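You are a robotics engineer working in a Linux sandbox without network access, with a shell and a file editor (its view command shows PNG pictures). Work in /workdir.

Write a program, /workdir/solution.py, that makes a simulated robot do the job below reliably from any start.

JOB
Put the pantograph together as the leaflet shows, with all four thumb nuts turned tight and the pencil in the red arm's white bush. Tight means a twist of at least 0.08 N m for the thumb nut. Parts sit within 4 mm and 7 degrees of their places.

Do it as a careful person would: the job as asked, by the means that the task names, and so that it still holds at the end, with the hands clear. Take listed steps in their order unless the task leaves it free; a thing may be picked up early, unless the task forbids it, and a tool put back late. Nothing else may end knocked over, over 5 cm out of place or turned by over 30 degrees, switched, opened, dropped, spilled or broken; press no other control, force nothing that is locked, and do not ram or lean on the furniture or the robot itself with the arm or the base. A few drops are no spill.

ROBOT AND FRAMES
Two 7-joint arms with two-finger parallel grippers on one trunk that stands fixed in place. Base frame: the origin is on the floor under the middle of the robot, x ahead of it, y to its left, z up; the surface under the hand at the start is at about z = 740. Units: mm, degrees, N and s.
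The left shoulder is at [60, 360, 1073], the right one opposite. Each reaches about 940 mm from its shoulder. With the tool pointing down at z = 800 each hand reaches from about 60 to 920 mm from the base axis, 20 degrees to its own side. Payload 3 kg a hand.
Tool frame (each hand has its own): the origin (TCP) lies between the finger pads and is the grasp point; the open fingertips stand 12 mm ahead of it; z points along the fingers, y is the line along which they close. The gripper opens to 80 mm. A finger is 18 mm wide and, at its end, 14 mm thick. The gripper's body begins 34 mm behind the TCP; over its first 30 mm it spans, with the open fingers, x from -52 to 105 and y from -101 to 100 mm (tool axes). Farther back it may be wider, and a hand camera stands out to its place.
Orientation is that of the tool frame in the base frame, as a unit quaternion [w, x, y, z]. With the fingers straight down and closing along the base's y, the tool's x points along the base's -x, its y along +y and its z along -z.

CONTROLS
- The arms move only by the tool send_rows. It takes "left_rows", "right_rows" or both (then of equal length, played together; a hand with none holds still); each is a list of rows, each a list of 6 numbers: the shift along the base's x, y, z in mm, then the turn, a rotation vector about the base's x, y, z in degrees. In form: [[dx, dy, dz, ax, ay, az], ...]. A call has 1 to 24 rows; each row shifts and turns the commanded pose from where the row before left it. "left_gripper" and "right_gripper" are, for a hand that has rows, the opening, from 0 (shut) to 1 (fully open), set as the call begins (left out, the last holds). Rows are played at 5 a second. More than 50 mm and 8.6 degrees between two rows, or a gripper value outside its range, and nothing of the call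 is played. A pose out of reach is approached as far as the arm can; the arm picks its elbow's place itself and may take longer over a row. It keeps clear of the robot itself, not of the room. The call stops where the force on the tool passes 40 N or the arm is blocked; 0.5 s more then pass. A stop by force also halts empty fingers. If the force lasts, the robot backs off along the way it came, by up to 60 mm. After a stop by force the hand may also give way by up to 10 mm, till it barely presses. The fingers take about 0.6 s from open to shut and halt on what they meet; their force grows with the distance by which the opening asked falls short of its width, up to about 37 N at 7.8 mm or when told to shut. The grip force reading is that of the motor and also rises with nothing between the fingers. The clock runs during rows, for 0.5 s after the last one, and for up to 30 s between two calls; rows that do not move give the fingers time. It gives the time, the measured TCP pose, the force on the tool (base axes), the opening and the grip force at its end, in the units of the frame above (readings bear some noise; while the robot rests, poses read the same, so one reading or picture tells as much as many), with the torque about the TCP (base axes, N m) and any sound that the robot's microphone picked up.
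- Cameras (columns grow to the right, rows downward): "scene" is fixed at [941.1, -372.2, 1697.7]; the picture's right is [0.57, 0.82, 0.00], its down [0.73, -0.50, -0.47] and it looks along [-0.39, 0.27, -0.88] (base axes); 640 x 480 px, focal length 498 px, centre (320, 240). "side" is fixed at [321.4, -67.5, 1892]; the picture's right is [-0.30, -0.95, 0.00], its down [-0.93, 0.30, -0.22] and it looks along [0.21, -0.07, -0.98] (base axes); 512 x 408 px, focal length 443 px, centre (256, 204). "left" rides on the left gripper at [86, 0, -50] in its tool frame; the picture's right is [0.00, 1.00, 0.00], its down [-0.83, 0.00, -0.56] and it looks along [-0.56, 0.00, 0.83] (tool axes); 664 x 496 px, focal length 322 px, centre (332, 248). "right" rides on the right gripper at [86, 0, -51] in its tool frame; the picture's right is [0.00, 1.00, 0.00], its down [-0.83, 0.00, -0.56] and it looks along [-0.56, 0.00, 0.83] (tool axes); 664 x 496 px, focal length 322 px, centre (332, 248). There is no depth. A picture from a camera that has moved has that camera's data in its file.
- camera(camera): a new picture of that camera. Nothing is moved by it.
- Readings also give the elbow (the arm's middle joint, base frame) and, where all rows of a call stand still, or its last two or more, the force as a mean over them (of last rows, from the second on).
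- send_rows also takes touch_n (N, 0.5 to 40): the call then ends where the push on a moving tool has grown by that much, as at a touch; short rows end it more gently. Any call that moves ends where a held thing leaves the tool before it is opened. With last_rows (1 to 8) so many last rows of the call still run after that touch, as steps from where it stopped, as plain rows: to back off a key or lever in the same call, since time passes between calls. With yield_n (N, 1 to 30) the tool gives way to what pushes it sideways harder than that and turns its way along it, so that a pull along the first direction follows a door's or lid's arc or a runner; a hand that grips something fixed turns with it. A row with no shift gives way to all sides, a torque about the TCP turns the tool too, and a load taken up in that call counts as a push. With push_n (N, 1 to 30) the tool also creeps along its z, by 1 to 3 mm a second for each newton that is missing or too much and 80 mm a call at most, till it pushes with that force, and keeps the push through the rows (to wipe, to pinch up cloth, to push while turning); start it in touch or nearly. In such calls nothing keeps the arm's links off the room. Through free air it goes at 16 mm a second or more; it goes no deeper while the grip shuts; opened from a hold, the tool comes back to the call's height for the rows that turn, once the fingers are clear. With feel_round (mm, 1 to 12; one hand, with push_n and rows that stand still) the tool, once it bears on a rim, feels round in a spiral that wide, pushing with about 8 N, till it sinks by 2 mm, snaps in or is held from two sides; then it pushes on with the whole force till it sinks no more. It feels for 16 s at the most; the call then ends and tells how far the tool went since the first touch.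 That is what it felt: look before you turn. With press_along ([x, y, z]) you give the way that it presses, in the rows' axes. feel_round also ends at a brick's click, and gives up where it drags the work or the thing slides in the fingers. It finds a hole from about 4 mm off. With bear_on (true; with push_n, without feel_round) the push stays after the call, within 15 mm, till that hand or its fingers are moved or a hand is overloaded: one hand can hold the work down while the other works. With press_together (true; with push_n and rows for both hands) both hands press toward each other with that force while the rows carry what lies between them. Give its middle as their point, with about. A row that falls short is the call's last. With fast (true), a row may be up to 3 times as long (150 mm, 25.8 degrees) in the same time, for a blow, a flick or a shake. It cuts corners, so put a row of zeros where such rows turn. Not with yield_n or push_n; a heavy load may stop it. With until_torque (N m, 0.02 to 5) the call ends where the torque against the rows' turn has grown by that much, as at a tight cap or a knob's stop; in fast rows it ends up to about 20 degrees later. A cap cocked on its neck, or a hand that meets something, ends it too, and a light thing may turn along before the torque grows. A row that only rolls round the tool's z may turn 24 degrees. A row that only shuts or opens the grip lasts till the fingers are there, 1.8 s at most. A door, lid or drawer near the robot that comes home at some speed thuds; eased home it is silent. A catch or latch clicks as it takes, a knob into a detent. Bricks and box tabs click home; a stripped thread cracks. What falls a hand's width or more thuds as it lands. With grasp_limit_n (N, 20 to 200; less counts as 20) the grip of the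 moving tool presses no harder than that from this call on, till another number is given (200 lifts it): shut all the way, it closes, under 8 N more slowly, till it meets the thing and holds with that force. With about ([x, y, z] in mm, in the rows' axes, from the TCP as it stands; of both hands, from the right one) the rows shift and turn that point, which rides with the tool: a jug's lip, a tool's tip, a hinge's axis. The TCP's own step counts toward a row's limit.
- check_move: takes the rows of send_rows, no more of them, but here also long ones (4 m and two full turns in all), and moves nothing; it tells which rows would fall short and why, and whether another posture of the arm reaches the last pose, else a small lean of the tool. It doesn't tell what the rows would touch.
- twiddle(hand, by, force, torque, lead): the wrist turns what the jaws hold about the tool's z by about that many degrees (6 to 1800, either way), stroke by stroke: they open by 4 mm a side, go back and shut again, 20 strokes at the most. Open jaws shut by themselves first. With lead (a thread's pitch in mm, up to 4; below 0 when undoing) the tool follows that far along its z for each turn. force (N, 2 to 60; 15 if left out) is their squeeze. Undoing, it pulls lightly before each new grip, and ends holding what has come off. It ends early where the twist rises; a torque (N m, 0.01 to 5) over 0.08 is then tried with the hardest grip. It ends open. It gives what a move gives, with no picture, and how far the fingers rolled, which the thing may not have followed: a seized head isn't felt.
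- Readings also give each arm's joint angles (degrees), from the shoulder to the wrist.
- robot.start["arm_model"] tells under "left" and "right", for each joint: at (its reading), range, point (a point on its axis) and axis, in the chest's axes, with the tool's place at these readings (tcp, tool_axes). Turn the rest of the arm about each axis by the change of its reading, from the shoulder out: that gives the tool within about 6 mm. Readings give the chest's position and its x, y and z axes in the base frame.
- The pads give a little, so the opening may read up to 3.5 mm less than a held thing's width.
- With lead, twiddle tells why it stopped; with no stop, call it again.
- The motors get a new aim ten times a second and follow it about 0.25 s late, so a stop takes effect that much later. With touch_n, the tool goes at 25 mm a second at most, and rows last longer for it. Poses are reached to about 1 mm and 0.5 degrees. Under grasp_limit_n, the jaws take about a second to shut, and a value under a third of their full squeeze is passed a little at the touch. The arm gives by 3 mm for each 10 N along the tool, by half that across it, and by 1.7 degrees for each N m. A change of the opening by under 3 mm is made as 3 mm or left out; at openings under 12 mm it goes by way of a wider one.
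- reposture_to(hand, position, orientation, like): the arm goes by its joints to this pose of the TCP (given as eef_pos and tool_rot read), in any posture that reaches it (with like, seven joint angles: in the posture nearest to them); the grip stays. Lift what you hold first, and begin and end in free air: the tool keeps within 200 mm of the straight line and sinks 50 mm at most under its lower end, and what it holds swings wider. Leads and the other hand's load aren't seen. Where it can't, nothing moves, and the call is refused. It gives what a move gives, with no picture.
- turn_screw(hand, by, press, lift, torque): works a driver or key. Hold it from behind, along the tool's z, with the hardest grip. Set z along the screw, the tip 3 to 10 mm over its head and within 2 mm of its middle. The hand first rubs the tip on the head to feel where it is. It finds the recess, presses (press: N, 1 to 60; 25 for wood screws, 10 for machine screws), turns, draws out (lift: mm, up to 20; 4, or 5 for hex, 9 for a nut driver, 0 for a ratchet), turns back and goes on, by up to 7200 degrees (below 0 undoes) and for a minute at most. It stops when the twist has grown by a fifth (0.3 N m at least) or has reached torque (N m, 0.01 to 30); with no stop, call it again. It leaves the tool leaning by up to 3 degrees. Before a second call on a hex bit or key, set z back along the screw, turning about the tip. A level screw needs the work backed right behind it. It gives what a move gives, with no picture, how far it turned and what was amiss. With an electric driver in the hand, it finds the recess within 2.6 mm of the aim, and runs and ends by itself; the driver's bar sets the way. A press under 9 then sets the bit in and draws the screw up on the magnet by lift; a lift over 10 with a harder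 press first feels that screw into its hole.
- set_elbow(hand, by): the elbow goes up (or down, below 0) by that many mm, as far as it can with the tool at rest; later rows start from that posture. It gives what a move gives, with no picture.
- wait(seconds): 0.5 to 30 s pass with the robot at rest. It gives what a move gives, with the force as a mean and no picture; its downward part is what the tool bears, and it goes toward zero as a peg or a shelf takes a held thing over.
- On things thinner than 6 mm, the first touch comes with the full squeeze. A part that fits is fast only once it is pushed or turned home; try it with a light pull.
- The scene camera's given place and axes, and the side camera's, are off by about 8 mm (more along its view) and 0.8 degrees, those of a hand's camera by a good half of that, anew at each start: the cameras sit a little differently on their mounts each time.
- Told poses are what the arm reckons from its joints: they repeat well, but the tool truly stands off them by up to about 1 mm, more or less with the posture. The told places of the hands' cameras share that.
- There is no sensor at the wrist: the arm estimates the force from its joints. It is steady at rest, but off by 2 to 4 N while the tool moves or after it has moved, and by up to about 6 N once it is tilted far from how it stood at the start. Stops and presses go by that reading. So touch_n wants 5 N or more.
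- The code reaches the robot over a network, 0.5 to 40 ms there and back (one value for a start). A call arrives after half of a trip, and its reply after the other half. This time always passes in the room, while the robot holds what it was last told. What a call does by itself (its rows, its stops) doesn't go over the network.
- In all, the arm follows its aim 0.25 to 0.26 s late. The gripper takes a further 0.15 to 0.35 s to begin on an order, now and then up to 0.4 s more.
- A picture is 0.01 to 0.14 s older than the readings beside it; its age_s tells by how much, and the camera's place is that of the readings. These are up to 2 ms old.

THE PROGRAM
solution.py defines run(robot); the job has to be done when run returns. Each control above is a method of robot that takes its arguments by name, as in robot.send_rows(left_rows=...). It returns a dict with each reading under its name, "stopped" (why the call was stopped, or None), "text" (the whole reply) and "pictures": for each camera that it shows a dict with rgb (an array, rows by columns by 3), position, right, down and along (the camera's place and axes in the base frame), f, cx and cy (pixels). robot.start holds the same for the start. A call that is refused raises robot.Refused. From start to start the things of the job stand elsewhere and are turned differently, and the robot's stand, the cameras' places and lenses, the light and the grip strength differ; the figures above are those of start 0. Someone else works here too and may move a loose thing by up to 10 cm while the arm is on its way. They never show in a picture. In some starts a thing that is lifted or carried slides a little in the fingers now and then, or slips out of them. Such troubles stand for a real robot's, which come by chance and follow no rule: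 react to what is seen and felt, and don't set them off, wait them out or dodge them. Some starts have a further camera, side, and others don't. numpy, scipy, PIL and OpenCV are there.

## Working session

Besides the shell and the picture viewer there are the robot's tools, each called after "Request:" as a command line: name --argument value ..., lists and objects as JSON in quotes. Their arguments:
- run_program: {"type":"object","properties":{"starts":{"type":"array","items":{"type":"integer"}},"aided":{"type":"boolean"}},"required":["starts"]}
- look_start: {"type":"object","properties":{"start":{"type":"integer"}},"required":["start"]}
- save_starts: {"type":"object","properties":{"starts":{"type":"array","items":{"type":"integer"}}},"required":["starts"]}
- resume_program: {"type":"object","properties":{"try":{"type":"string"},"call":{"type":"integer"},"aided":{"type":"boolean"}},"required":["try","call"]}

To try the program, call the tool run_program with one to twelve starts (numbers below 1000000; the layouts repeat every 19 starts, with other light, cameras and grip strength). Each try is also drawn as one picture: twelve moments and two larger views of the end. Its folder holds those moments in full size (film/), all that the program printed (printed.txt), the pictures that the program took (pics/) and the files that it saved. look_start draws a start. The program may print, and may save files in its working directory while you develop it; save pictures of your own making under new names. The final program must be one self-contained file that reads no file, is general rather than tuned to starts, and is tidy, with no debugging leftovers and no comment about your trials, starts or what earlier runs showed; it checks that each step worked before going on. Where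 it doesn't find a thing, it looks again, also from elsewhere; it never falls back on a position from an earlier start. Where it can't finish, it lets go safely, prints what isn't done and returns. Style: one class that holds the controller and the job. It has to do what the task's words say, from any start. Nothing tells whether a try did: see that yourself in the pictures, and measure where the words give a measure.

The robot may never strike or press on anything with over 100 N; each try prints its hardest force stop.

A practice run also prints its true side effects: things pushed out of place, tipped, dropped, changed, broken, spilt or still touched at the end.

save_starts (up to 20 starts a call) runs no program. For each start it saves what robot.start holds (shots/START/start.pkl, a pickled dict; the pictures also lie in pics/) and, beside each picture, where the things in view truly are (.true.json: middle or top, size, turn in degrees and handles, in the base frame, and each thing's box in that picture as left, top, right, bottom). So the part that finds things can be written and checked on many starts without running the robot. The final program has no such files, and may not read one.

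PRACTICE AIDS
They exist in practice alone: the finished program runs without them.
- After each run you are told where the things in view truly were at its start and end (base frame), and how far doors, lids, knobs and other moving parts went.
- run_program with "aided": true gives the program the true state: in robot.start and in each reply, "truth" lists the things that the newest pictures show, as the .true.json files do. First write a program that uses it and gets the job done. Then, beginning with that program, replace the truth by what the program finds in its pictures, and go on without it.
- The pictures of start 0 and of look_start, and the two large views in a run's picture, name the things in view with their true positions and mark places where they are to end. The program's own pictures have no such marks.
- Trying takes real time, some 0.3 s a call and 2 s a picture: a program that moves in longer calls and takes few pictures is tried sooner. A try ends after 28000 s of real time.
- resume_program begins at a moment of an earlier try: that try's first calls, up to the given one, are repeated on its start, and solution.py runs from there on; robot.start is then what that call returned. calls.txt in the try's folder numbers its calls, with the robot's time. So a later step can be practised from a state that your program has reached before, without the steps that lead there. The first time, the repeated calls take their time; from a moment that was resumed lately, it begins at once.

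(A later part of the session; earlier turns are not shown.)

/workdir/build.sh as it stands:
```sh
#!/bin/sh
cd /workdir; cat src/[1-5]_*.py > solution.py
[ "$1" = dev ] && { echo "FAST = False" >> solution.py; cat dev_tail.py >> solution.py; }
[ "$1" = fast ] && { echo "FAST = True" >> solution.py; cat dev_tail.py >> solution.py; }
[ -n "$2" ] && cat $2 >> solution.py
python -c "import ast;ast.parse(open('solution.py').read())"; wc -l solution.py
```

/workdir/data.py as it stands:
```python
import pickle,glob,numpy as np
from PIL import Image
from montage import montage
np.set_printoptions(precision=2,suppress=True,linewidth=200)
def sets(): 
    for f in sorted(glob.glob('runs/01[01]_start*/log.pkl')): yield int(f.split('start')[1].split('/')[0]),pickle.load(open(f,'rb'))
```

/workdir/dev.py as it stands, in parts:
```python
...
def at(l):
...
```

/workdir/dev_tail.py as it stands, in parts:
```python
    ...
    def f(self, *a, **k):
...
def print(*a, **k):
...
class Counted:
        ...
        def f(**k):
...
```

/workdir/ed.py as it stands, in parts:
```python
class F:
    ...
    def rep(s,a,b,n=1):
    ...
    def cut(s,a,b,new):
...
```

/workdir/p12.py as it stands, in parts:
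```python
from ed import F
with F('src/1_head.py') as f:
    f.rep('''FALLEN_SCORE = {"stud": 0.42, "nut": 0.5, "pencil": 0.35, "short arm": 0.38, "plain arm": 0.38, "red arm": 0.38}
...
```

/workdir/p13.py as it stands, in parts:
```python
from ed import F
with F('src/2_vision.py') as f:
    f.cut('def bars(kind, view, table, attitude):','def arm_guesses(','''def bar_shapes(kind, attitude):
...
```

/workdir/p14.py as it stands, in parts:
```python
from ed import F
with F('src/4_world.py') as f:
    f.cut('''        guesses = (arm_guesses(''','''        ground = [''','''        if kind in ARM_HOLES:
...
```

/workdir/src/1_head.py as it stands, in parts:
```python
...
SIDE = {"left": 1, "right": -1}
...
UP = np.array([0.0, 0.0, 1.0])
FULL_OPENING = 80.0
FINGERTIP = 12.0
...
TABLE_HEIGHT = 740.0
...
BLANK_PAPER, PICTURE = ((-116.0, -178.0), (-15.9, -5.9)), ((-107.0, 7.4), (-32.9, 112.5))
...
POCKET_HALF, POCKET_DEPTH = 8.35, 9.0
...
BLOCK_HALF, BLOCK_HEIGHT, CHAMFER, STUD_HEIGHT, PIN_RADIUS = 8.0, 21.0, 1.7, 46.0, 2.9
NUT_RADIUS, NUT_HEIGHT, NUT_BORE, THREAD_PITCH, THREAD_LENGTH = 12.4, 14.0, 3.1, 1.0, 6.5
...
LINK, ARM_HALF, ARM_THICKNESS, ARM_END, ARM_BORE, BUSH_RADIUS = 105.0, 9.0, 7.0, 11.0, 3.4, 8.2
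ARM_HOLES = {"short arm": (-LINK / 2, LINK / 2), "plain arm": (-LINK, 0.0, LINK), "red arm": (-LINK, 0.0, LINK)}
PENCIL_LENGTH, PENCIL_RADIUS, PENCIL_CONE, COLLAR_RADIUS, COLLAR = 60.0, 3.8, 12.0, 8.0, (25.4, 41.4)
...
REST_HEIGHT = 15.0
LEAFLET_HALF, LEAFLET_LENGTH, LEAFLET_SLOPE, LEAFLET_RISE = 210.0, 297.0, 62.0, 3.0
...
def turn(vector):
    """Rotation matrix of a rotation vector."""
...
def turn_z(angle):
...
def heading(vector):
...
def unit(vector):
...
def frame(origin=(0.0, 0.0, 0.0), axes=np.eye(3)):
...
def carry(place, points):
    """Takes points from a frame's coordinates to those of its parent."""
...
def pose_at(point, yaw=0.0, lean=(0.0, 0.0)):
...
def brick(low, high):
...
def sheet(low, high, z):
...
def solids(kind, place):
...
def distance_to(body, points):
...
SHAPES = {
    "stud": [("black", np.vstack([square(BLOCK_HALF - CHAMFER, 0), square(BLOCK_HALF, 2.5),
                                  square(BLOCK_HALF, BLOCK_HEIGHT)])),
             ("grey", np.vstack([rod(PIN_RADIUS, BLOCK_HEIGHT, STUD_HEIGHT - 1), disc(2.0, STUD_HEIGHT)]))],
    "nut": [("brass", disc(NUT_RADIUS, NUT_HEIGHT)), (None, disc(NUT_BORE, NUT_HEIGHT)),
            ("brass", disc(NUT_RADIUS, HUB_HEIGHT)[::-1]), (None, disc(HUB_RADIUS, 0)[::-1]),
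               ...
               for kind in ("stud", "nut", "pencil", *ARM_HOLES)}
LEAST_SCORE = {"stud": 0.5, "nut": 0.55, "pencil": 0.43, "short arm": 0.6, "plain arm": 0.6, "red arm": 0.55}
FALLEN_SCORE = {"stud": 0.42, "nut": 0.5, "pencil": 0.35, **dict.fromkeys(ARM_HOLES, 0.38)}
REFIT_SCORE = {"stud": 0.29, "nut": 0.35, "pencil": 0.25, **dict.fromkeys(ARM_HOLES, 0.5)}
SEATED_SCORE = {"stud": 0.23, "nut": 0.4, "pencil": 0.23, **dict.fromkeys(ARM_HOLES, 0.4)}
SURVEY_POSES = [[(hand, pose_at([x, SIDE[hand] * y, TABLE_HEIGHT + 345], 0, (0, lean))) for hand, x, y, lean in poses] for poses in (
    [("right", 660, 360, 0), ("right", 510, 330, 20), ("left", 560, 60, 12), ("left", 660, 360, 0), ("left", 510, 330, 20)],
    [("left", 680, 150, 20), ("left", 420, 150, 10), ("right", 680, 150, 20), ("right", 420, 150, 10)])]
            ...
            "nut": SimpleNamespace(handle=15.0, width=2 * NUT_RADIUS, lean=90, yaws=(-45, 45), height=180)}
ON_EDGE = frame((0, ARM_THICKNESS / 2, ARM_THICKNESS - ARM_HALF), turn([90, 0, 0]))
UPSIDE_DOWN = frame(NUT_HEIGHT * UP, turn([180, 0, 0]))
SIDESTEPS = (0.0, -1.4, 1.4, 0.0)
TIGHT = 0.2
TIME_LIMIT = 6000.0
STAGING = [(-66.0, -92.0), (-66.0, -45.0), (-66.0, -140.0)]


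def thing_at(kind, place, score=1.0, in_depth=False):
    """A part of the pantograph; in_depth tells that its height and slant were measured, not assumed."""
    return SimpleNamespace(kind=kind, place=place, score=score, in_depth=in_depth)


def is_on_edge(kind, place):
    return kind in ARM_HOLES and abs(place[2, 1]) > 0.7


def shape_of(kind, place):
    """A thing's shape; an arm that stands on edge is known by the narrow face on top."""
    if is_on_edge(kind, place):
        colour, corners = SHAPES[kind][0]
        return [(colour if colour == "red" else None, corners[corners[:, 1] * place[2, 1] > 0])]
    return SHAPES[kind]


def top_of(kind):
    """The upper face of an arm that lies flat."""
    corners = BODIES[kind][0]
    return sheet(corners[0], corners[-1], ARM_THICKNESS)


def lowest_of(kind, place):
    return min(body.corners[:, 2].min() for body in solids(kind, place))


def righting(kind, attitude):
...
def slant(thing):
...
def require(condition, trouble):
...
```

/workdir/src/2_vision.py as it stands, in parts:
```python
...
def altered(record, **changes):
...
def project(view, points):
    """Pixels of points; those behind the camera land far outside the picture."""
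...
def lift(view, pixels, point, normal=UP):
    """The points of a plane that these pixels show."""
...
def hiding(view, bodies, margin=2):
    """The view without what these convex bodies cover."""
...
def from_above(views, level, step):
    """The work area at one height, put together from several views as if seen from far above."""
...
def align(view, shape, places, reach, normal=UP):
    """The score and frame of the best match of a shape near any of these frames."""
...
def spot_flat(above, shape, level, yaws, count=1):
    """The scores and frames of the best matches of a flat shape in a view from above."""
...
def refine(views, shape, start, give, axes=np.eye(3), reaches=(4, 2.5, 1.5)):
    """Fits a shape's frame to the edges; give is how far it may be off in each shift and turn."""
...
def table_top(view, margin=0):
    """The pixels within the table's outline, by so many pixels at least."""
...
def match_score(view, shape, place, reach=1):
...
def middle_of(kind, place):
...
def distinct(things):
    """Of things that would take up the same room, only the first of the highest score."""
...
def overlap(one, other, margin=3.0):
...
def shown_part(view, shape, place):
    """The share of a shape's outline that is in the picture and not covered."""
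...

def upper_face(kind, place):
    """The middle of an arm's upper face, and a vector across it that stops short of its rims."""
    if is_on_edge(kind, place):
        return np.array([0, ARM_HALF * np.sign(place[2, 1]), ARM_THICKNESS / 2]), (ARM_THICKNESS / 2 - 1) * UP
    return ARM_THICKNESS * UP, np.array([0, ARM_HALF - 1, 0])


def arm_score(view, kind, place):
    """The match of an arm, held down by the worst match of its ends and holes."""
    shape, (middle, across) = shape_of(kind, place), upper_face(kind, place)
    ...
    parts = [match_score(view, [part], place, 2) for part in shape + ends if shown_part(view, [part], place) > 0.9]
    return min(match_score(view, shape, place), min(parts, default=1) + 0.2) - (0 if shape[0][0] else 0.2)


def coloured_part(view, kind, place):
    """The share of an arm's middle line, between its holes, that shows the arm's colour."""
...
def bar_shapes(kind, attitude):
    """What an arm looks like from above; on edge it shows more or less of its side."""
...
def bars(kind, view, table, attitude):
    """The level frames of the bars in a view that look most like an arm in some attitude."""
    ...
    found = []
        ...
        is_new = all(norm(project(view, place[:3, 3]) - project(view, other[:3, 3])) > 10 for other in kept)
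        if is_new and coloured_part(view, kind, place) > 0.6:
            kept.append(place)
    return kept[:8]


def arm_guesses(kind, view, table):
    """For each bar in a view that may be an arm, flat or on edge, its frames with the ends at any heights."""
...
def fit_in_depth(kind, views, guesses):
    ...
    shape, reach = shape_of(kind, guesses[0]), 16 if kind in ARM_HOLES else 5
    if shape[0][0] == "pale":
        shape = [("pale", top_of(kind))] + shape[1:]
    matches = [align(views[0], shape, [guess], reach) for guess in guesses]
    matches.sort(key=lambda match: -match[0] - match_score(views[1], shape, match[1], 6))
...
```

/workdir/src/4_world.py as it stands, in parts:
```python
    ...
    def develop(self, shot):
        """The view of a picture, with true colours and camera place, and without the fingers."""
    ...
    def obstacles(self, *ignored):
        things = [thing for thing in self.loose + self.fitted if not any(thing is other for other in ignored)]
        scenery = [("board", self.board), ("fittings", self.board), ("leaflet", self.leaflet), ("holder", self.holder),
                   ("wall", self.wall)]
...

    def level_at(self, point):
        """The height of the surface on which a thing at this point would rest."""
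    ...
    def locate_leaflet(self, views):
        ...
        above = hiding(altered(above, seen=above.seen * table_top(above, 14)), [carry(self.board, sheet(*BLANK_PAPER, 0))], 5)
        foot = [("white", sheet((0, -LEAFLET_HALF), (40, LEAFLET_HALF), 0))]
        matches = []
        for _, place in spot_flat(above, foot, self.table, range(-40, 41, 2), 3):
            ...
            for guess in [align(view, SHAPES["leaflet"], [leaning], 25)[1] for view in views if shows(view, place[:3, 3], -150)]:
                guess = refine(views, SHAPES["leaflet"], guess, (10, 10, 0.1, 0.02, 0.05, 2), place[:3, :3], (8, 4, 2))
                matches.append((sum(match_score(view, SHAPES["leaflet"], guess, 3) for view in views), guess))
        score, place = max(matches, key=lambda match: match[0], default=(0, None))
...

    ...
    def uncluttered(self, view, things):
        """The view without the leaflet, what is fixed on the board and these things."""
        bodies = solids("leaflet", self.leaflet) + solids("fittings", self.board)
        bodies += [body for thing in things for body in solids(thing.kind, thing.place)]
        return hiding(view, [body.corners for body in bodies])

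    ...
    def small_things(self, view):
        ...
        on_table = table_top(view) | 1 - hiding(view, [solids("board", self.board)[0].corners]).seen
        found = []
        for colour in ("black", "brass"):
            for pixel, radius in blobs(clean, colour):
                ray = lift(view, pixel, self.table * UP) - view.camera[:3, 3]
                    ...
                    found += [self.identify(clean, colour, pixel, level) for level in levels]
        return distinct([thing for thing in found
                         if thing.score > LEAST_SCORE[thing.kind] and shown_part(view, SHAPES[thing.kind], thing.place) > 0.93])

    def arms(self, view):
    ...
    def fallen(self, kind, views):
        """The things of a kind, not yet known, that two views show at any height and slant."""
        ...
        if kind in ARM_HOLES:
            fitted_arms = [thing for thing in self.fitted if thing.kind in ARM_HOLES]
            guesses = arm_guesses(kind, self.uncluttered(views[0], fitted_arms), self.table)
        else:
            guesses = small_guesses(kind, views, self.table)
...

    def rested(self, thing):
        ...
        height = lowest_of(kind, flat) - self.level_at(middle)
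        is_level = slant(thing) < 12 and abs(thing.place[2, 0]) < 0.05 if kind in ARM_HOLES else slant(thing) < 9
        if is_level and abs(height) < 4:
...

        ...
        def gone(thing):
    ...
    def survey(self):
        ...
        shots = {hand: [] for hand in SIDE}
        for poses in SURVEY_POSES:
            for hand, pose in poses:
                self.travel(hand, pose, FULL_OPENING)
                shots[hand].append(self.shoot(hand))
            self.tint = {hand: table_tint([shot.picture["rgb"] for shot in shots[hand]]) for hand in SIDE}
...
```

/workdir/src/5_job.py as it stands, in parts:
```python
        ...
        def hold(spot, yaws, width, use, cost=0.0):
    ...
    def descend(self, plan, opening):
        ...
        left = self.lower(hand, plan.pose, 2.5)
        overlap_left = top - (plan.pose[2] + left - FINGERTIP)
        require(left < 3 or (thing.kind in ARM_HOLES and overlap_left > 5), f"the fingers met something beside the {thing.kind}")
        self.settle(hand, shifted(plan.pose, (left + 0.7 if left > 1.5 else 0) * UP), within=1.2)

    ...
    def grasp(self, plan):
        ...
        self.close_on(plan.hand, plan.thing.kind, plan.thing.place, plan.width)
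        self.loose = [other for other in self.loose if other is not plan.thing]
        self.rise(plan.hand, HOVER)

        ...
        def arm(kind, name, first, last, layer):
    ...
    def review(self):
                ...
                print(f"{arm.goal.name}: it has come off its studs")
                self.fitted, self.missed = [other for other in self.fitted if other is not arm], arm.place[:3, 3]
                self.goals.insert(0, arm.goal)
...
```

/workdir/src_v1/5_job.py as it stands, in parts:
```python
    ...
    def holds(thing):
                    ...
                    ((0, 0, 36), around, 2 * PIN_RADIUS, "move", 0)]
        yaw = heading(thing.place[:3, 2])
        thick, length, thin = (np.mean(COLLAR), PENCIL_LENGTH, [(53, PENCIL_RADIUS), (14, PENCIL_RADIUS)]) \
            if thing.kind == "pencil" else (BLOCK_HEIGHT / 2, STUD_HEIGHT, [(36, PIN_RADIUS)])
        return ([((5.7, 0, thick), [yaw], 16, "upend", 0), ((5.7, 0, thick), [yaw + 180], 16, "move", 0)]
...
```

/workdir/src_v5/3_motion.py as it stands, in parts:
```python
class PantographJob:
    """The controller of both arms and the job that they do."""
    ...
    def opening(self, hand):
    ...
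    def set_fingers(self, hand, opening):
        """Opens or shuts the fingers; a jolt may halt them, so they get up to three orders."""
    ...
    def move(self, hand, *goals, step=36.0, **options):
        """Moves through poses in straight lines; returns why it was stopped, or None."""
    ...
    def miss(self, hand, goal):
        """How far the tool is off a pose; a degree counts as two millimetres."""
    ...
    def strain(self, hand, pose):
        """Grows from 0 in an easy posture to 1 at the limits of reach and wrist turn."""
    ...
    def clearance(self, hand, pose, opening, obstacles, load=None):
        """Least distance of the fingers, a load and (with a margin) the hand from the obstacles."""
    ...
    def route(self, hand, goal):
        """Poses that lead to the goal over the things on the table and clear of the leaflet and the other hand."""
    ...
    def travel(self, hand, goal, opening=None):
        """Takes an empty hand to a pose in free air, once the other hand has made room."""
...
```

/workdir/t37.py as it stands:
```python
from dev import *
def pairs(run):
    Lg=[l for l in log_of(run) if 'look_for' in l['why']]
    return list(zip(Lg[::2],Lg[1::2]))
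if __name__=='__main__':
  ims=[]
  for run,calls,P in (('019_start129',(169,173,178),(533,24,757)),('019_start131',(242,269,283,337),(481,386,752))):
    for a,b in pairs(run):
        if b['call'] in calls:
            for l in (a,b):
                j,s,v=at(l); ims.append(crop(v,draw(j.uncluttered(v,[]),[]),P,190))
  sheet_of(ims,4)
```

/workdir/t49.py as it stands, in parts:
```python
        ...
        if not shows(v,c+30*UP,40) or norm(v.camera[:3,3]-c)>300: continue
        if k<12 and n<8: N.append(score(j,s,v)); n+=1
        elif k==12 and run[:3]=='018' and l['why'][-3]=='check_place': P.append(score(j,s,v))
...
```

```bash
cd /workdir && cat > t50.py <<'EOF'
from t37 import *
import dev
np.set_printoptions(precision=0,suppress=True,linewidth=200)
if sys.argv[1]=='0':
  for a,b in pairs('024_start135'):
    if b['call'] in (192,):
        j,s,v0=at(a); hid=j.uncluttered(v0,[t for t in j.fitted if t.kind in ARM_HOLES]); T=np.array([645,188,763.])
        for level in j.table+np.array([4,16,30]):
            above=from_above([hid],level+7,2.5)
            for sh in bar_shapes('short arm',ON_EDGE)+[[(None,sheet((-63.5,-3.5),(63.5,3.5),7))]]:
                M=spot_flat(above,sh,level,range(0,180,2),25); d=[norm(project(v0,p[:3,3]+7*UP)-project(v0,T)) for _,p in M]; i=np.argmin(d)
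                print('%d w%.1f rank %d d %.0f score %.2f (top %.2f) col %.2f'%(level,sh[0][1][2,1],i,d[i],M[i][0],M[0][0],coloured_part(hid,'short arm',M[i][1])))
        print([int(norm(project(v0,x[:3,3])-project(v0,T))) for x in bars('short arm',hid,j.table,ON_EDGE)])
else:
  S=pickle.load(open('set_pairs.pkl','rb')); J=[(S[i][1],S[i][2]) for i in (87,97)]
  for run,calls in (('019_start130',(193,)),('021_start116',(251,260)),('024_start138',range(172,180)),('024_start139',range(221,230)),('024_start141',range(234,242))): J+=[(a,b) for a,b in pairs(run) if b['call'] in calls][:2]
  for a,b in J:
    j,s,v0=at(a); v1=j.develop(at(b)[1]); kind='red arm'; F=j.fallen(kind,[v0,v1])
    if not F or is_on_edge(kind,F[0].place): continue
    t=F[0]; views=[v0,v1]; out=[]
    for sh in (SHAPES[kind],[('red',top_of(kind))]+SHAPES[kind][1:],SHAPES[kind]+[(None,top_of(kind))]):
        p=refine(views,sh,t.place,(4,4,4,8,8,8),reaches=(4,2.5,1.5)); out.append('z %.0f pitch %.1f roll %.1f'%(middle_of(kind,p)[2],np.degrees(np.arcsin(p[2,0])),np.degrees(np.arcsin(p[2,1]))))
    print(b['call'],' | '.join(out),flush=True)
EOF
(python t50.py 0 > a.out &  python t50.py 1 > b.out; wait); cat a.out b.out
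```

```text
744 w4.0 rank 0 d 12 score 0.70 (top 0.70) col 0.00
744 w6.5 rank 3 d 8 score 0.59 (top 0.62) col 0.75
744 w9.5 rank 14 d 9 score 0.46 (top 0.66) col 0.07
744 w3.5 rank 0 d 9 score 0.91 (top 0.91) col 0.00
756 w4.0 rank 0 d 11 score 0.77 (top 0.77) col 0.00
756 w6.5 rank 2 d 13 score 0.65 (top 0.72) col 0.01
756 w9.5 rank 16 d 12 score 0.44 (top 0.63) col 0.84
756 w3.5 rank 0 d 9 score 0.89 (top 0.89) col 0.00
770 w4.0 rank 0 d 10 score 0.79 (top 0.79) col 0.00
770 w6.5 rank 0 d 10 score 0.65 (top 0.65) col 0.00
770 w9.5 rank 2 d 5 score 0.52 (top 0.54) col 0.28
770 w3.5 rank 0 d 2 score 0.85 (top 0.85) col 1.00
[133, 10, 164, 133, 91, 166, 147, 202]
242 z 777 pitch 0.1 roll 2.0 | z 777 pitch 0.0 roll 0.9 | z 777 pitch 0.0 roll 1.4
198 z 776 pitch 0.3 roll 24.4 | z 777 pitch -0.1 roll 0.4 | z 776 pitch 0.1 roll 24.8
193 z 776 pitch -0.1 roll 3.5 | z 776 pitch -0.1 roll 0.6 | z 776 pitch -0.1 roll 0.9
251 z 757 pitch 0.1 roll 5.6 | z 758 pitch -0.3 roll 12.7 | z 758 pitch -0.1 roll 9.6
260 z 757 pitch -0.0 roll 8.7 | z 759 pitch 0.0 roll 17.3 | z 759 pitch 0.2 roll 14.4
177 z 759 pitch -0.3 roll 3.0 | z 759 pitch -0.3 roll 0.8 | z 760 pitch -0.4 roll 1.6
226 z 776 pitch -0.0 roll 1.5 | z 776 pitch -0.1 roll 0.4 | z 776 pitch -0.1 roll 1.2
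239 z 778 pitch -0.4 roll 0.9 | z 778 pitch -0.5 roll 0.3 | z 778 pitch -0.6 roll 0.7
```

```bash
cd /workdir && python - <<'EOF'
from ed import F
with F('src/2_vision.py') as f:
    f.rep('''        if is_new and coloured_part(view, kind, place) > 0.6:
''','''        if is_new and any(coloured_part(view, kind, place @ frame((0, y, 0))) > 0.6 for y in (0, -7, 7)):
''')
    f.rep('''    if shape[0][0] == "pale":
        shape = [("pale", top_of(kind))] + shape[1:]
''','''    if kind in ARM_HOLES and not is_on_edge(kind, guesses[0]):
        shape = [(shape[0][0], top_of(kind))] + shape[1:]
''')
    f.rep('''- (0 if shape[0][0] else 0.2)''','''- (0 if shape[0][0] else 0.26)''')
with F('src/4_world.py') as f:
    f.rep('slant(thing) < 12 and','slant(thing) < 18 and')
with F('src/1_head.py') as f:
    f.rep('''"nut": 0.4, "pencil": 0.23,''','''"nut": 0.4, "pencil": 0.3,''')
EOF
(python t48.py 0 > a2.out &  python t48.py 1 > b2.out; wait); cat a2.out b2.out | sort | sed 's/\[\[.*\]\] //; s/ [0-9]*s$//' | paste - - | column -t -s$'\t'; grep -h -B1 "Done: the pencil" runs/01[4-9]*/log.txt runs/024*/log.txt | grep "in place" | awk '{print $NF}' | sort | tr '\n' ' '
```

```text
0.17 0.33 0.33 0.36 0.37 0.39 0.40 0.40 0.40 0.40 0.40 0.41 0.41 0.43 0.43 0.43 0.43 0.44 0.44 0.44 0.45 0.45 0.45 0.46 0.46 0.46 0.47 0.47 0.48 0.49 0.50 0.50 0.51 0.51 0.52 0.52 0.53 0.55 bash: column: command not found
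```

```bash
cd /workdir && cat a2.out b2.out | sort | sed 's/\[\[.*\]\] //; s/ [0-9]*s$//' | paste - - ; sed -i 's/if k<12 and n<8: N.append(score(j,s,v)); n+=1/if k<12 and n<8: N.append(score(j,s,v)); n+=1; N[-1]>0.2 and print("NEG",run,l["call"],l["why"][-3],N[-1],norm(v.camera[:3,3]-c))/; s/^        elif k==12.*//' t49.py; python t49.py 2>&1 | grep NEG
```

```text
116 164 plain  [706. 384. 766.] sl3 0.69	116 196 short  [668. 352. 743.] sl0 0.70
116 229 red a  [701. 101. 782.] E sl1 0.70	117 125 plain  [496. 200. 758.] sl0 0.59
118 119 plain  [544. 143. 758.] sl0 0.69	118 203 short  [543. 239. 761.] sl0 0.70
126 140 plain  [618. 344. 757.] sl27 0.63	126 186 short  [582. 288. 758.] sl0 0.41
126 247 short  [658. 400. 758.] sl13 0.70	127 182 plain  [581.  97. 764.] E sl0 0.67
128 137 plain  [586. 288. 763.] E sl4 0.62	129 116 plain  [584. 102. 757.] sl0 0.55
129 169 short  [532.  24. 757.] sl0 0.67	129 173 short  [531.  24. 757.] sl0 0.63
129 178 short  [532.  24. 757.] sl0 0.60	130 141 plain  [612. 236. 758.] sl0 0.55
130 193 red a  [572.  69. 776.] sl0 0.68	130 232 short  [543. 208. 771.] sl13 0.63
131 188 short  [480. 387. 751.] E sl34 0.45	131 242 short  
131 269 short  [479. 387. 751.] sl26 0.70	131 283 short  
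135 192 short  [645. 188. 764.] E sl0 0.67	135 208 short  [550.  38. 764.] E sl0 0.46
135 212 short  	135 305 short  
135 325 short  	144 201 short  [494. 334. 759.] E sl9 0.62
144 205 short  [494. 334. 760.] E sl9 0.48	144 209 short  [374. 392. 749.] E sl44 0.42
144 262 short  	144 266 short  
p114 119 plain [586. 299. 767.] sl24 0.68	p115 154 short [528. 218. 759.] sl0 0.64
p123 164 short [496. 205. 758.] sl0 0.61	p15 354 short  
p28 119 plain [521. 297. 759.] E sl5 0.58	p3 250 short [687. 351. 750.] E sl0 0.70
p30 172 short 	p56 123 plain [599. 226. 758.] sl0 0.58
p57 134 plain [597. 232. 758.] sl0 0.53	p62 242 red a [576. 179. 778.] E sl14 0.67
p83 123 plain [634. 172. 757.] sl0 0.61	p84 164 short [598.  -7. 781.] sl11 0.53
p85 187 short [495. -61. 757.] sl0 0.70	p87 242 red a [611.  51. 777.] sl0 0.68
p88 277 short [575. 101. 769.] sl10 0.54	p9 329 short [687. 351. 750.] E sl0 0.67
p97 198 red a [599. 112. 777.] sl0 0.70	
NEG 018_start100 327 inspect 0.22030815482139587 125.18149019483143
NEG 018_start100 340 look_for 0.36219558119773865 242.54471175005565
NEG 024_start138 308 inspect 0.2303633987903595 114.47290296410976
```

```bash
cd /workdir && python - <<'EOF'
from ed import F
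with F('src/1_head.py') as f:
    f.rep('''"pencil": 0.3,''','''"pencil": 0.28,''')
with F('src/4_world.py') as f:
    f.rep('''            fitted_arms = [thing for thing in self.fitted if thing.kind in ARM_HOLES]
            guesses = arm_guesses(kind, self.uncluttered(views[0], fitted_arms), self.table)
''','''            arms = [thing for thing in known if thing.kind in ARM_HOLES]
            guesses = arm_guesses(kind, self.uncluttered(views[0], arms), self.table)
''')
EOF
(python t48.py 0 > a3.out &  python t48.py 1 > b3.out; wait); for k in 2 3; do cat a$k.out b$k.out | sort | sed 's/\[\[.*\]\] //; s/ [0-9]*s$//' > c$k.out; done; diff c2.out c3.out | grep '^[<>]'
```

```text
< 128 137 plain  [586. 288. 763.] E sl4 0.62
> 128 137 plain  
< 144 205 short  [494. 334. 760.] E sl9 0.48
< 144 209 short  [374. 392. 749.] E sl44 0.42
> 144 205 short  
> 144 209 short  
< p114 119 plain [586. 299. 767.] sl24 0.68
> p114 119 plain [586. 300. 763.] sl9 0.67
```

```bash
cd /workdir && python - <<'EOF'
from ed import F
with F('src/4_world.py') as f:
    f.rep('''            arms = [thing for thing in known if thing.kind in ARM_HOLES]
''','''            arms = [thing for thing in self.fitted if thing.kind in ARM_HOLES]
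''')
with F('src/2_vision.py') as f:
    f.rep('''    return kept[:8]
''','''    return kept[:16 if is_on_edge(kind, attitude) else 8]
''')
EOF
(python t48.py 0 > a3.out &  python t48.py 1 > b3.out; wait); for k in 2 3; do cat a$k.out b$k.out | sort | sed 's/\[\[.*\]\] //; s/ [0-9]*s$//' > c$k.out; done; diff c2.out c3.out | grep '^[<>]'; cat a3.out b3.out | awk '{print $NF}' | sort -n | sed -n '1p;25p;49p'
```

```text
< 144 209 short  [374. 392. 749.] E sl44 0.42
> 144 209 short  [494. 334. 760.] E sl9 0.55
< 144 266 short  
> 144 266 short  [494. 335. 759.] E sl9 0.60
10s
17s
27s
```

```bash
cd /workdir && ./build.sh && awk 'length>120 {print FILENAME":"FNR": "$0}' src/*.py; python - <<'EOF'
import ast,re,collections
s=open('solution.py').read(); t=ast.parse(s)
names=set()
for n in ast.walk(t):
    if isinstance(n,ast.FunctionDef): names.add(n.name)
for n in t.body:
    if isinstance(n,ast.Assign):
        for x in ast.walk(n.targets[0]):
            if isinstance(x,ast.Name): names.add(x.id)
    if isinstance(n,(ast.Import,ast.ImportFrom)): names|={a.asname or a.name for a in n.names}
print([n for n in names if len(re.findall(r'\b'+n+r'\b',s))<2])
EOF
python -m pyflakes solution.py 2>&1 | head
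```

```text
1731 solution.py
src/1_head.py:219:     "holder": [brick((*np.negative(HOLDER_HALF), 0), (*HOLDER_HALF, HOLDER_HEIGHT)), brick((-32, -40, 0), (32, 40, 32))],
src/1_head.py:229: SURVEY_POSES = [[(hand, pose_at([x, SIDE[hand] * y, TABLE_HEIGHT + 345], 0, (0, lean))) for hand, x, y, lean in poses] for poses in (
src/1_head.py:230:     [("right", 660, 360, 0), ("right", 510, 330, 20), ("left", 560, 60, 12), ("left", 660, 360, 0), ("left", 510, 330, 20)],
src/1_head.py:233: RESTING_TILTS = {"stud": (0, 20, 40, 70, 90, 110), "nut": (0, 20, 40, 65, 90, 115, 140, 160, 180), "pencil": (0, 50, 70, 90, 110, 130)}
src/2_vision.py:75:     grid = np.stack(np.broadcast_arrays(np.arange(left, right, step), np.arange(bottom, top, -step)[:, None], level), -1)
src/2_vision.py:182:     points, pixels, normals = (np.vstack([getattr(rim, name) for rim in rims]) for name in ("points", "pixels", "normals"))
src/2_vision.py:266:     for row, column in sorted(zip(*np.nonzero((depth > 1.5) & (depth == maximum_filter(depth, 7)))), key=lambda at: -depth[at]):
src/3_motion.py:120:             return self.clearance(hand, pose, self.opening(hand), obstacles, load) if self.strain(hand, pose) < 1.3 else -9.0
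src/3_motion.py:170:         require(not self.move(hand, *self.route(hand, goal), opening=opening), f"the {hand} hand was stopped on its way")
src/4_world.py:50:         above = hiding(altered(above, seen=above.seen * table_top(above, 14)), [carry(self.board, sheet(*BLANK_PAPER, 0))], 5)
src/4_world.py:55:             for guess in [align(view, SHAPES["leaflet"], [leaning], 25)[1] for view in views if shows(view, place[:3, 3], -150)]:
src/4_world.py:113:                 if on_table[int(pixel[1]), int(pixel[0])] and unit(ray)[2] < -0.5 and 3 < radius * norm(ray) / view.focal < 30:
src/4_world.py:117:                          if thing.score > LEAST_SCORE[thing.kind] and shown_part(view, SHAPES[thing.kind], thing.place) > 0.93])
src/4_world.py:130:                          if thing.score > LEAST_SCORE[thing.kind] and shown_part(view, SHAPES[thing.kind], thing.place) > 0.93])
src/4_world.py:136:         guesses = [frame(lift(view, top, (level + ARM_THICKNESS) * UP) - ARM_THICKNESS * UP, turn_z(heading(guess[:3, 0]) + yaw))
src/4_world.py:181:         self.loose = found + [old for old in self.loose if not gone(old) and not any(overlap(old, new) for new in found)]
src/4_world.py:261:             self.loose, self.missed = [other for other in self.loose if other is not thing], middle_of(thing.kind, thing.place)
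src/4_world.py:307:         bodies += solids("fittings", self.board) + [body for thing in self.fitted for body in solids(thing.kind, thing.place)]
src/5_job.py:15:                 return [hold((x, y, ARM_THICKNESS / 2), (yaw, yaw + 180), ARM_THICKNESS, "move", abs(x) / 8) for x in spots]
src/5_job.py:16:             depths = [(0, 7.5, 0)] + [(x, z, 4 + cost + abs(x) / 8) for x, (z, cost) in product(spots, ((13.3, 0), (14.8, 8)))]
src/5_job.py:20:             return [hold((0, 0, 15), AROUND, 2 * NUT_RADIUS, "fit"), hold((0, 0, 20), AROUND, 2 * NUT_RADIUS, "move", 2)]
src/5_job.py:24:             return [hold((4, 0, NUT_HEIGHT / 2), heading(thing.place[:3, 2]) + np.array([0, 180]), 2 * NUT_RADIUS, "move")]
src/5_job.py:135:             if self.level_at(top + shift) != self.level_at(top) or min(distance_to(b, swept).min() for b in obstacles) < -1:
src/5_job.py:191:         require(left < 3 or (thing.kind in ARM_HOLES and overlap_left > 5), f"the fingers met something beside the {thing.kind}")
src/5_job.py:394:         return ([goal("stud", f"the stud in the {name} pocket", POCKETS[name], -POCKET_DEPTH, (0, 90, 180, 270), POCKET_DEPTH)
['__init__']
python3.13: No module named pyflakes
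```

```bash
cd /workdir && cat > p15.py <<'EOF'
from ed import F
with F('src/1_head.py') as f:
    f.rep('''HOLDER_HEIGHT)), brick((-32, -40, 0), (32, 40, 32))],''','''HOLDER_HEIGHT)),
               brick((-32, -40, 0), (32, 40, 32))],''')
    f.cut('LEAST_SCORE = {','def thing_at(','''ON_EDGE = frame((0, ARM_THICKNESS / 2, ARM_THICKNESS - ARM_HALF), turn([90, 0, 0]))
UPSIDE_DOWN = frame(NUT_HEIGHT * UP, turn([180, 0, 0]))

# Looking: the least scores of a thing that lies flat, has fallen, is seen again and sits in its place.
LEAST_SCORE = {"stud": 0.5, "nut": 0.55, "pencil": 0.43, "short arm": 0.6, "plain arm": 0.6, "red arm": 0.55}
FALLEN_SCORE = {"stud": 0.42, "nut": 0.5, "pencil": 0.35, **dict.fromkeys(ARM_HOLES, 0.38)}
REFIT_SCORE = {"stud": 0.29, "nut": 0.35, "pencil": 0.25, **dict.fromkeys(ARM_HOLES, 0.5)}
SEATED_SCORE = {"stud": 0.23, "nut": 0.4, "pencil": 0.28, **dict.fromkeys(ARM_HOLES, 0.4)}

# Rounds of the survey (hand, distance ahead and aside, lean), and pairs of leans and yaws to search from.
SURVEY = [[("right", 660, 360, 0), ("right", 510, 330, 20),
           ("left", 560, 60, 12), ("left", 660, 360, 0), ("left", 510, 330, 20)],
          [("left", 680, 150, 20), ("left", 420, 150, 10), ("right", 680, 150, 20), ("right", 420, 150, 10)]]
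SEARCH_ANGLES = [((15, -35), (15, 35)), ((35, 0), (0, 0)), ((20, -70), (20, 70))]
RESTING_TILTS = {"stud": (0, 20, 40, 70, 90, 110), "nut": (0, 20, 40, 65, 90, 115, 140, 160, 180),
                 "pencil": (0, 50, 70, 90, 110, 130)}

# Handling: the tool's yaws and leans, where lying things are gripped, and how things are handed over.
HOVER = 70.0
AROUND = range(0, 360, 15)
LEANS = [(0, pitch) for pitch in (0, -15, 15, -28, 28, -42, 42)] + list(product((-10, 10), (0, -15, 15)))
LYING = {"stud": SimpleNamespace(length=STUD_HEIGHT, thick=BLOCK_HEIGHT / 2, thin=(36,), width=2 * PIN_RADIUS),
         "pencil": SimpleNamespace(length=PENCIL_LENGTH, thick=np.mean(COLLAR), thin=(53, 14), width=2 * PENCIL_RADIUS)}
HANDOVER = {"stud": SimpleNamespace(handle=37.0, width=2 * PIN_RADIUS, lean=45, yaws=(90, 90), height=135),
            "pencil": SimpleNamespace(handle=56.5, width=2 * PENCIL_RADIUS, lean=45, yaws=(90, 90), height=135),
            "nut": SimpleNamespace(handle=15.0, width=2 * NUT_RADIUS, lean=90, yaws=(-45, 45), height=180)}
STAGING = [(-66.0, -92.0), (-66.0, -45.0), (-66.0, -140.0)]  # on the blank paper, in the board's frame
SIDESTEPS = (0.0, -1.4, 1.4, 0.0)
TIGHT = 0.2  # N m
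TIME_LIMIT = 6000.0  # s


# ---------------------------------------------------------------------- things

''')
    f.rep('''def is_on_edge(kind, place):''','''def without(things, *ignored):
    return [thing for thing in things if not any(thing is other for other in ignored)]


def bodies_of(things):
    return [body for thing in things for body in solids(thing.kind, thing.place)]


def is_on_edge(kind, place):''')
with F('src/2_vision.py') as f:
    f.rep('''    grid = np.stack(np.broadcast_arrays(np.arange(left, right, step), np.arange(bottom, top, -step)[:, None], level), -1)
''','''    xs, ys = np.arange(left, right, step), np.arange(bottom, top, -step)
    grid = np.stack(np.broadcast_arrays(xs, ys[:, None], level), -1)
''')
    f.rep('''(np.vstack([getattr(rim, name) for rim in rims]) for name in ("points", "pixels", "normals"))''','''(np.vstack([getattr(rim, name) for rim in rims])
                               for name in ("points", "pixels", "normals"))''')
    f.rep('''    found = []
    for row, column in sorted(zip(*np.nonzero((depth > 1.5) & (depth == maximum_filter(depth, 7)))), key=lambda at: -depth[at]):
''','''    peaks, found = np.nonzero((depth > 1.5) & (depth == maximum_filter(depth, 7))), []
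    for row, column in sorted(zip(*peaks), key=lambda at: -depth[at]):
''')
    f.rep('''def upper_face(kind, place):''','''def clearly_seen(view, things):
    """The things that match well and lie wholly in a view."""
    return distinct([thing for thing in things if thing.score > LEAST_SCORE[thing.kind]
                     and shown_part(view, SHAPES[thing.kind], thing.place) > 0.93])


def upper_face(kind, place):''')
with F('src/3_motion.py') as f:
    f.rep('''            return self.clearance(hand, pose, self.opening(hand), obstacles, load) if self.strain(hand, pose) < 1.3 else -9.0
''','''            is_in_reach = self.strain(hand, pose) < 1.3
            return self.clearance(hand, pose, self.opening(hand), obstacles, load) if is_in_reach else -9.0
''')
    f.rep('''        require(not self.move(hand, *self.route(hand, goal), opening=opening), f"the {hand} hand was stopped on its way")
''','''        """Takes a hand to a pose in free air by a clear way, with the elbow up."""
        stopped = self.move(hand, *self.route(hand, goal), opening=opening)
        require(not stopped, f"the {hand} hand was stopped on its way")
''')
with F('src/4_world.py') as f:
    f.rep('''        things = [thing for thing in self.loose + self.fitted if not any(thing is other for other in ignored)]
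''','''        things = without(self.loose + self.fitted, *ignored)
''')
    f.rep('''        above = hiding(altered(above, seen=above.seen * table_top(above, 14)), [carry(self.board, sheet(*BLANK_PAPER, 0))], 5)
''','''        above = altered(above, seen=above.seen * table_top(above, 14))
        above = hiding(above, [carry(self.board, sheet(*BLANK_PAPER, 0))], 5)
''')
    f.rep('''        foot = [("white", sheet((0, -LEAFLET_HALF), (40, LEAFLET_HALF), 0))]
''','''        shape, foot = SHAPES["leaflet"], [("white", sheet((0, -LEAFLET_HALF), (40, LEAFLET_HALF), 0))]
''')
    f.rep('''align(view, SHAPES["leaflet"], [leaning]''','''align(view, shape, [leaning]''')
    f.rep('''refine(views, SHAPES["leaflet"], guess''','''refine(views, shape, guess''')
    f.rep('''match_score(view, SHAPES["leaflet"], guess''','''match_score(view, shape, guess''')
    f.rep('''        bodies = solids("leaflet", self.leaflet) + solids("fittings", self.board)
        bodies += [body for thing in things for body in solids(thing.kind, thing.place)]
''','''        bodies = solids("leaflet", self.leaflet) + solids("fittings", self.board) + bodies_of(things)
''')
    f.rep('''                if on_table[int(pixel[1]), int(pixel[0])] and unit(ray)[2] < -0.5 and 3 < radius * norm(ray) / view.focal < 30:
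''','''                size = radius * norm(ray) / view.focal
                if on_table[int(pixel[1]), int(pixel[0])] and unit(ray)[2] < -0.5 and 3 < size < 30:
''')
    f.rep('''        return distinct([thing for thing in found
                         if thing.score > LEAST_SCORE[thing.kind] and shown_part(view, SHAPES[thing.kind], thing.place) > 0.93])
''','''        return clearly_seen(view, found)
''',2)
    f.rep('''        guesses = [frame(lift(view, top, (level + ARM_THICKNESS) * UP) - ARM_THICKNESS * UP, turn_z(heading(guess[:3, 0]) + yaw))
                   for level, yaw in product((self.table, self.table + REST_HEIGHT), (-1.5, 0, 1.5))]
''','''        origins = [lift(view, top, (level + ARM_THICKNESS) * UP) - ARM_THICKNESS * UP
                   for level in (self.table, self.table + REST_HEIGHT)]
        guesses = [frame(origin, turn_z(heading(guess[:3, 0]) + yaw)) for origin in origins for yaw in (-1.5, 0, 1.5)]
''')
    f.rep('''        self.loose = found + [old for old in self.loose if not gone(old) and not any(overlap(old, new) for new in found)]
''','''        kept = [old for old in self.loose if not gone(old) and not any(overlap(old, new) for new in found)]
        self.loose = found + kept
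''')
    f.rep('''[other for other in self.loose if other is not thing], middle_of''','''without(self.loose, thing), middle_of''')
    f.rep('''[body for thing in self.fitted for body in solids(thing.kind, thing.place)]''','''bodies_of(self.fitted)''')
    f.rep('''        for poses in SURVEY_POSES:
            for hand, pose in poses:
                self.travel(hand, pose, FULL_OPENING)
''','''        for stations in SURVEY:
            for hand, ahead, aside, lean in stations:
                self.travel(hand, pose_at([ahead, SIDE[hand] * aside, TABLE_HEIGHT + 345], 0, (0, lean)), FULL_OPENING)
''')
with F('src/5_job.py') as f:
    f.rep('''                return [hold((x, y, ARM_THICKNESS / 2), (yaw, yaw + 180), ARM_THICKNESS, "move", abs(x) / 8) for x in spots]
''','''                return [hold((x, y, ARM_THICKNESS / 2), (yaw, yaw + 180), ARM_THICKNESS, "move", abs(x) / 8)
                        for x in spots]
''')
    f.rep('''[(x, z, 4 + cost + abs(x) / 8) for x, (z, cost) in product(spots, ((13.3, 0), (14.8, 8)))]''','''[(x, z, cost + abs(x) / 8) for x in spots for z, cost in ((13.3, 4), (14.8, 12))]''')
    f.rep('''2 * NUT_RADIUS, "fit"), hold((0, 0, 20)''','''2 * NUT_RADIUS, "fit"),
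                    hold((0, 0, 20)''')
    f.rep('''            return [hold((4, 0, NUT_HEIGHT / 2), heading(thing.place[:3, 2]) + np.array([0, 180]), 2 * NUT_RADIUS, "move")]
''','''            yaw = heading(thing.place[:3, 2])
            return [hold((4, 0, NUT_HEIGHT / 2), (yaw, yaw + 180), 2 * NUT_RADIUS, "move")]
''')
    f.rep('''            if self.level_at(top + shift) != self.level_at(top) or min(distance_to(b, swept).min() for b in obstacles) < -1:
''','''            is_blocked = any(distance_to(body, swept).min() < -1 for body in obstacles)
            if is_blocked or self.level_at(top + shift) != self.level_at(top):
''')
    f.rep('''        overlap_left = top - (plan.pose[2] + left - FINGERTIP)
        require(left < 3 or (thing.kind in ARM_HOLES and overlap_left > 5), f"the fingers met something beside the {thing.kind}")
''','''        is_deep_enough = thing.kind in ARM_HOLES and top - (plan.pose[2] + left - FINGERTIP) > 5
        require(left < 3 or is_deep_enough, f"the fingers met something beside the {thing.kind}")
''')
    f.rep('''        self.loose = [other for other in self.loose if other is not plan.thing]
''','''        self.loose = without(self.loose, plan.thing)
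''')
    f.rep('''[other for other in self.fitted if other is not arm], arm.place''','''without(self.fitted, arm), arm.place''')
    f.rep('''POCKETS[name], -POCKET_DEPTH, (0, 90, 180, 270), POCKET_DEPTH)
                 for name in order]''','''POCKETS[name], -POCKET_DEPTH, range(0, 360, 90),
                      POCKET_DEPTH) for name in order]''')
EOF
python p15.py && ./build.sh && awk 'length>120 {print FILENAME":"FNR": "$0}' src/*.py; cat > inj2.py <<'EOF'

RNG = np.random.default_rng()
P = {'stud': 0.12, 'short arm': 0.5, 'plain arm': 0.6, 'red arm': 0.6, 'nut': 0.2, 'pencil': 0.4}
DONE = set(); go0 = PantographJob.go; rise0 = PantographJob.rise; LATER = set()
def drop(s, hand):
    h = s.held[hand]; print('DROP', h.kind, s.pose(hand)); s.set_fingers(hand, h.width + 8); s.set_fingers(hand, 0)
def rise(s, hand, height):
    h = s.held[hand]; key = len(s.fitted)
    if h and key not in DONE:
        DONE.add(key)
        if RNG.random() < P[h.kind]:
            if RNG.random() < 0.5 or h.kind == 'pencil':
                rise0(s, hand, RNG.uniform(0.3, 1) * height); drop(s, hand)
            LATER.add(key)
    rise0(s, hand, height)
def go(s, hand, goal, opening=None):
    if s.held[hand] and len(s.fitted) in LATER and s.miss(hand, goal) > 60:
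        LATER.clear()
        way = [s.pose(hand)] + s.route(hand, goal); L = np.r_[0, np.cumsum([norm((b - a)[:3]) for a, b in zip(way, way[1:])])]
        u = min(RNG.uniform(20, 160), 0.9 * L[-1]); k = np.searchsorted(L, u)
        s.move(hand, *way[1:k], way[k - 1] + (way[k] - way[k - 1]) * (u - L[k - 1]) / (L[k] - L[k - 1]))
        drop(s, hand)
    go0(s, hand, goal, opening)
PantographJob.go = go; PantographJob.rise = rise
TIME_LIMIT = 1300
search0 = PantographJob.look_for
def look_for(s, *a):
    require(s.reading['time_s'] < 1500, 'out of practice time'); return search0(s, *a)
PantographJob.look_for = look_for
EOF
./build.sh fast inj2.py; rm -rf src_v5; cp -r src src_v5
```

```text
1765 solution.py
1870 solution.py
```

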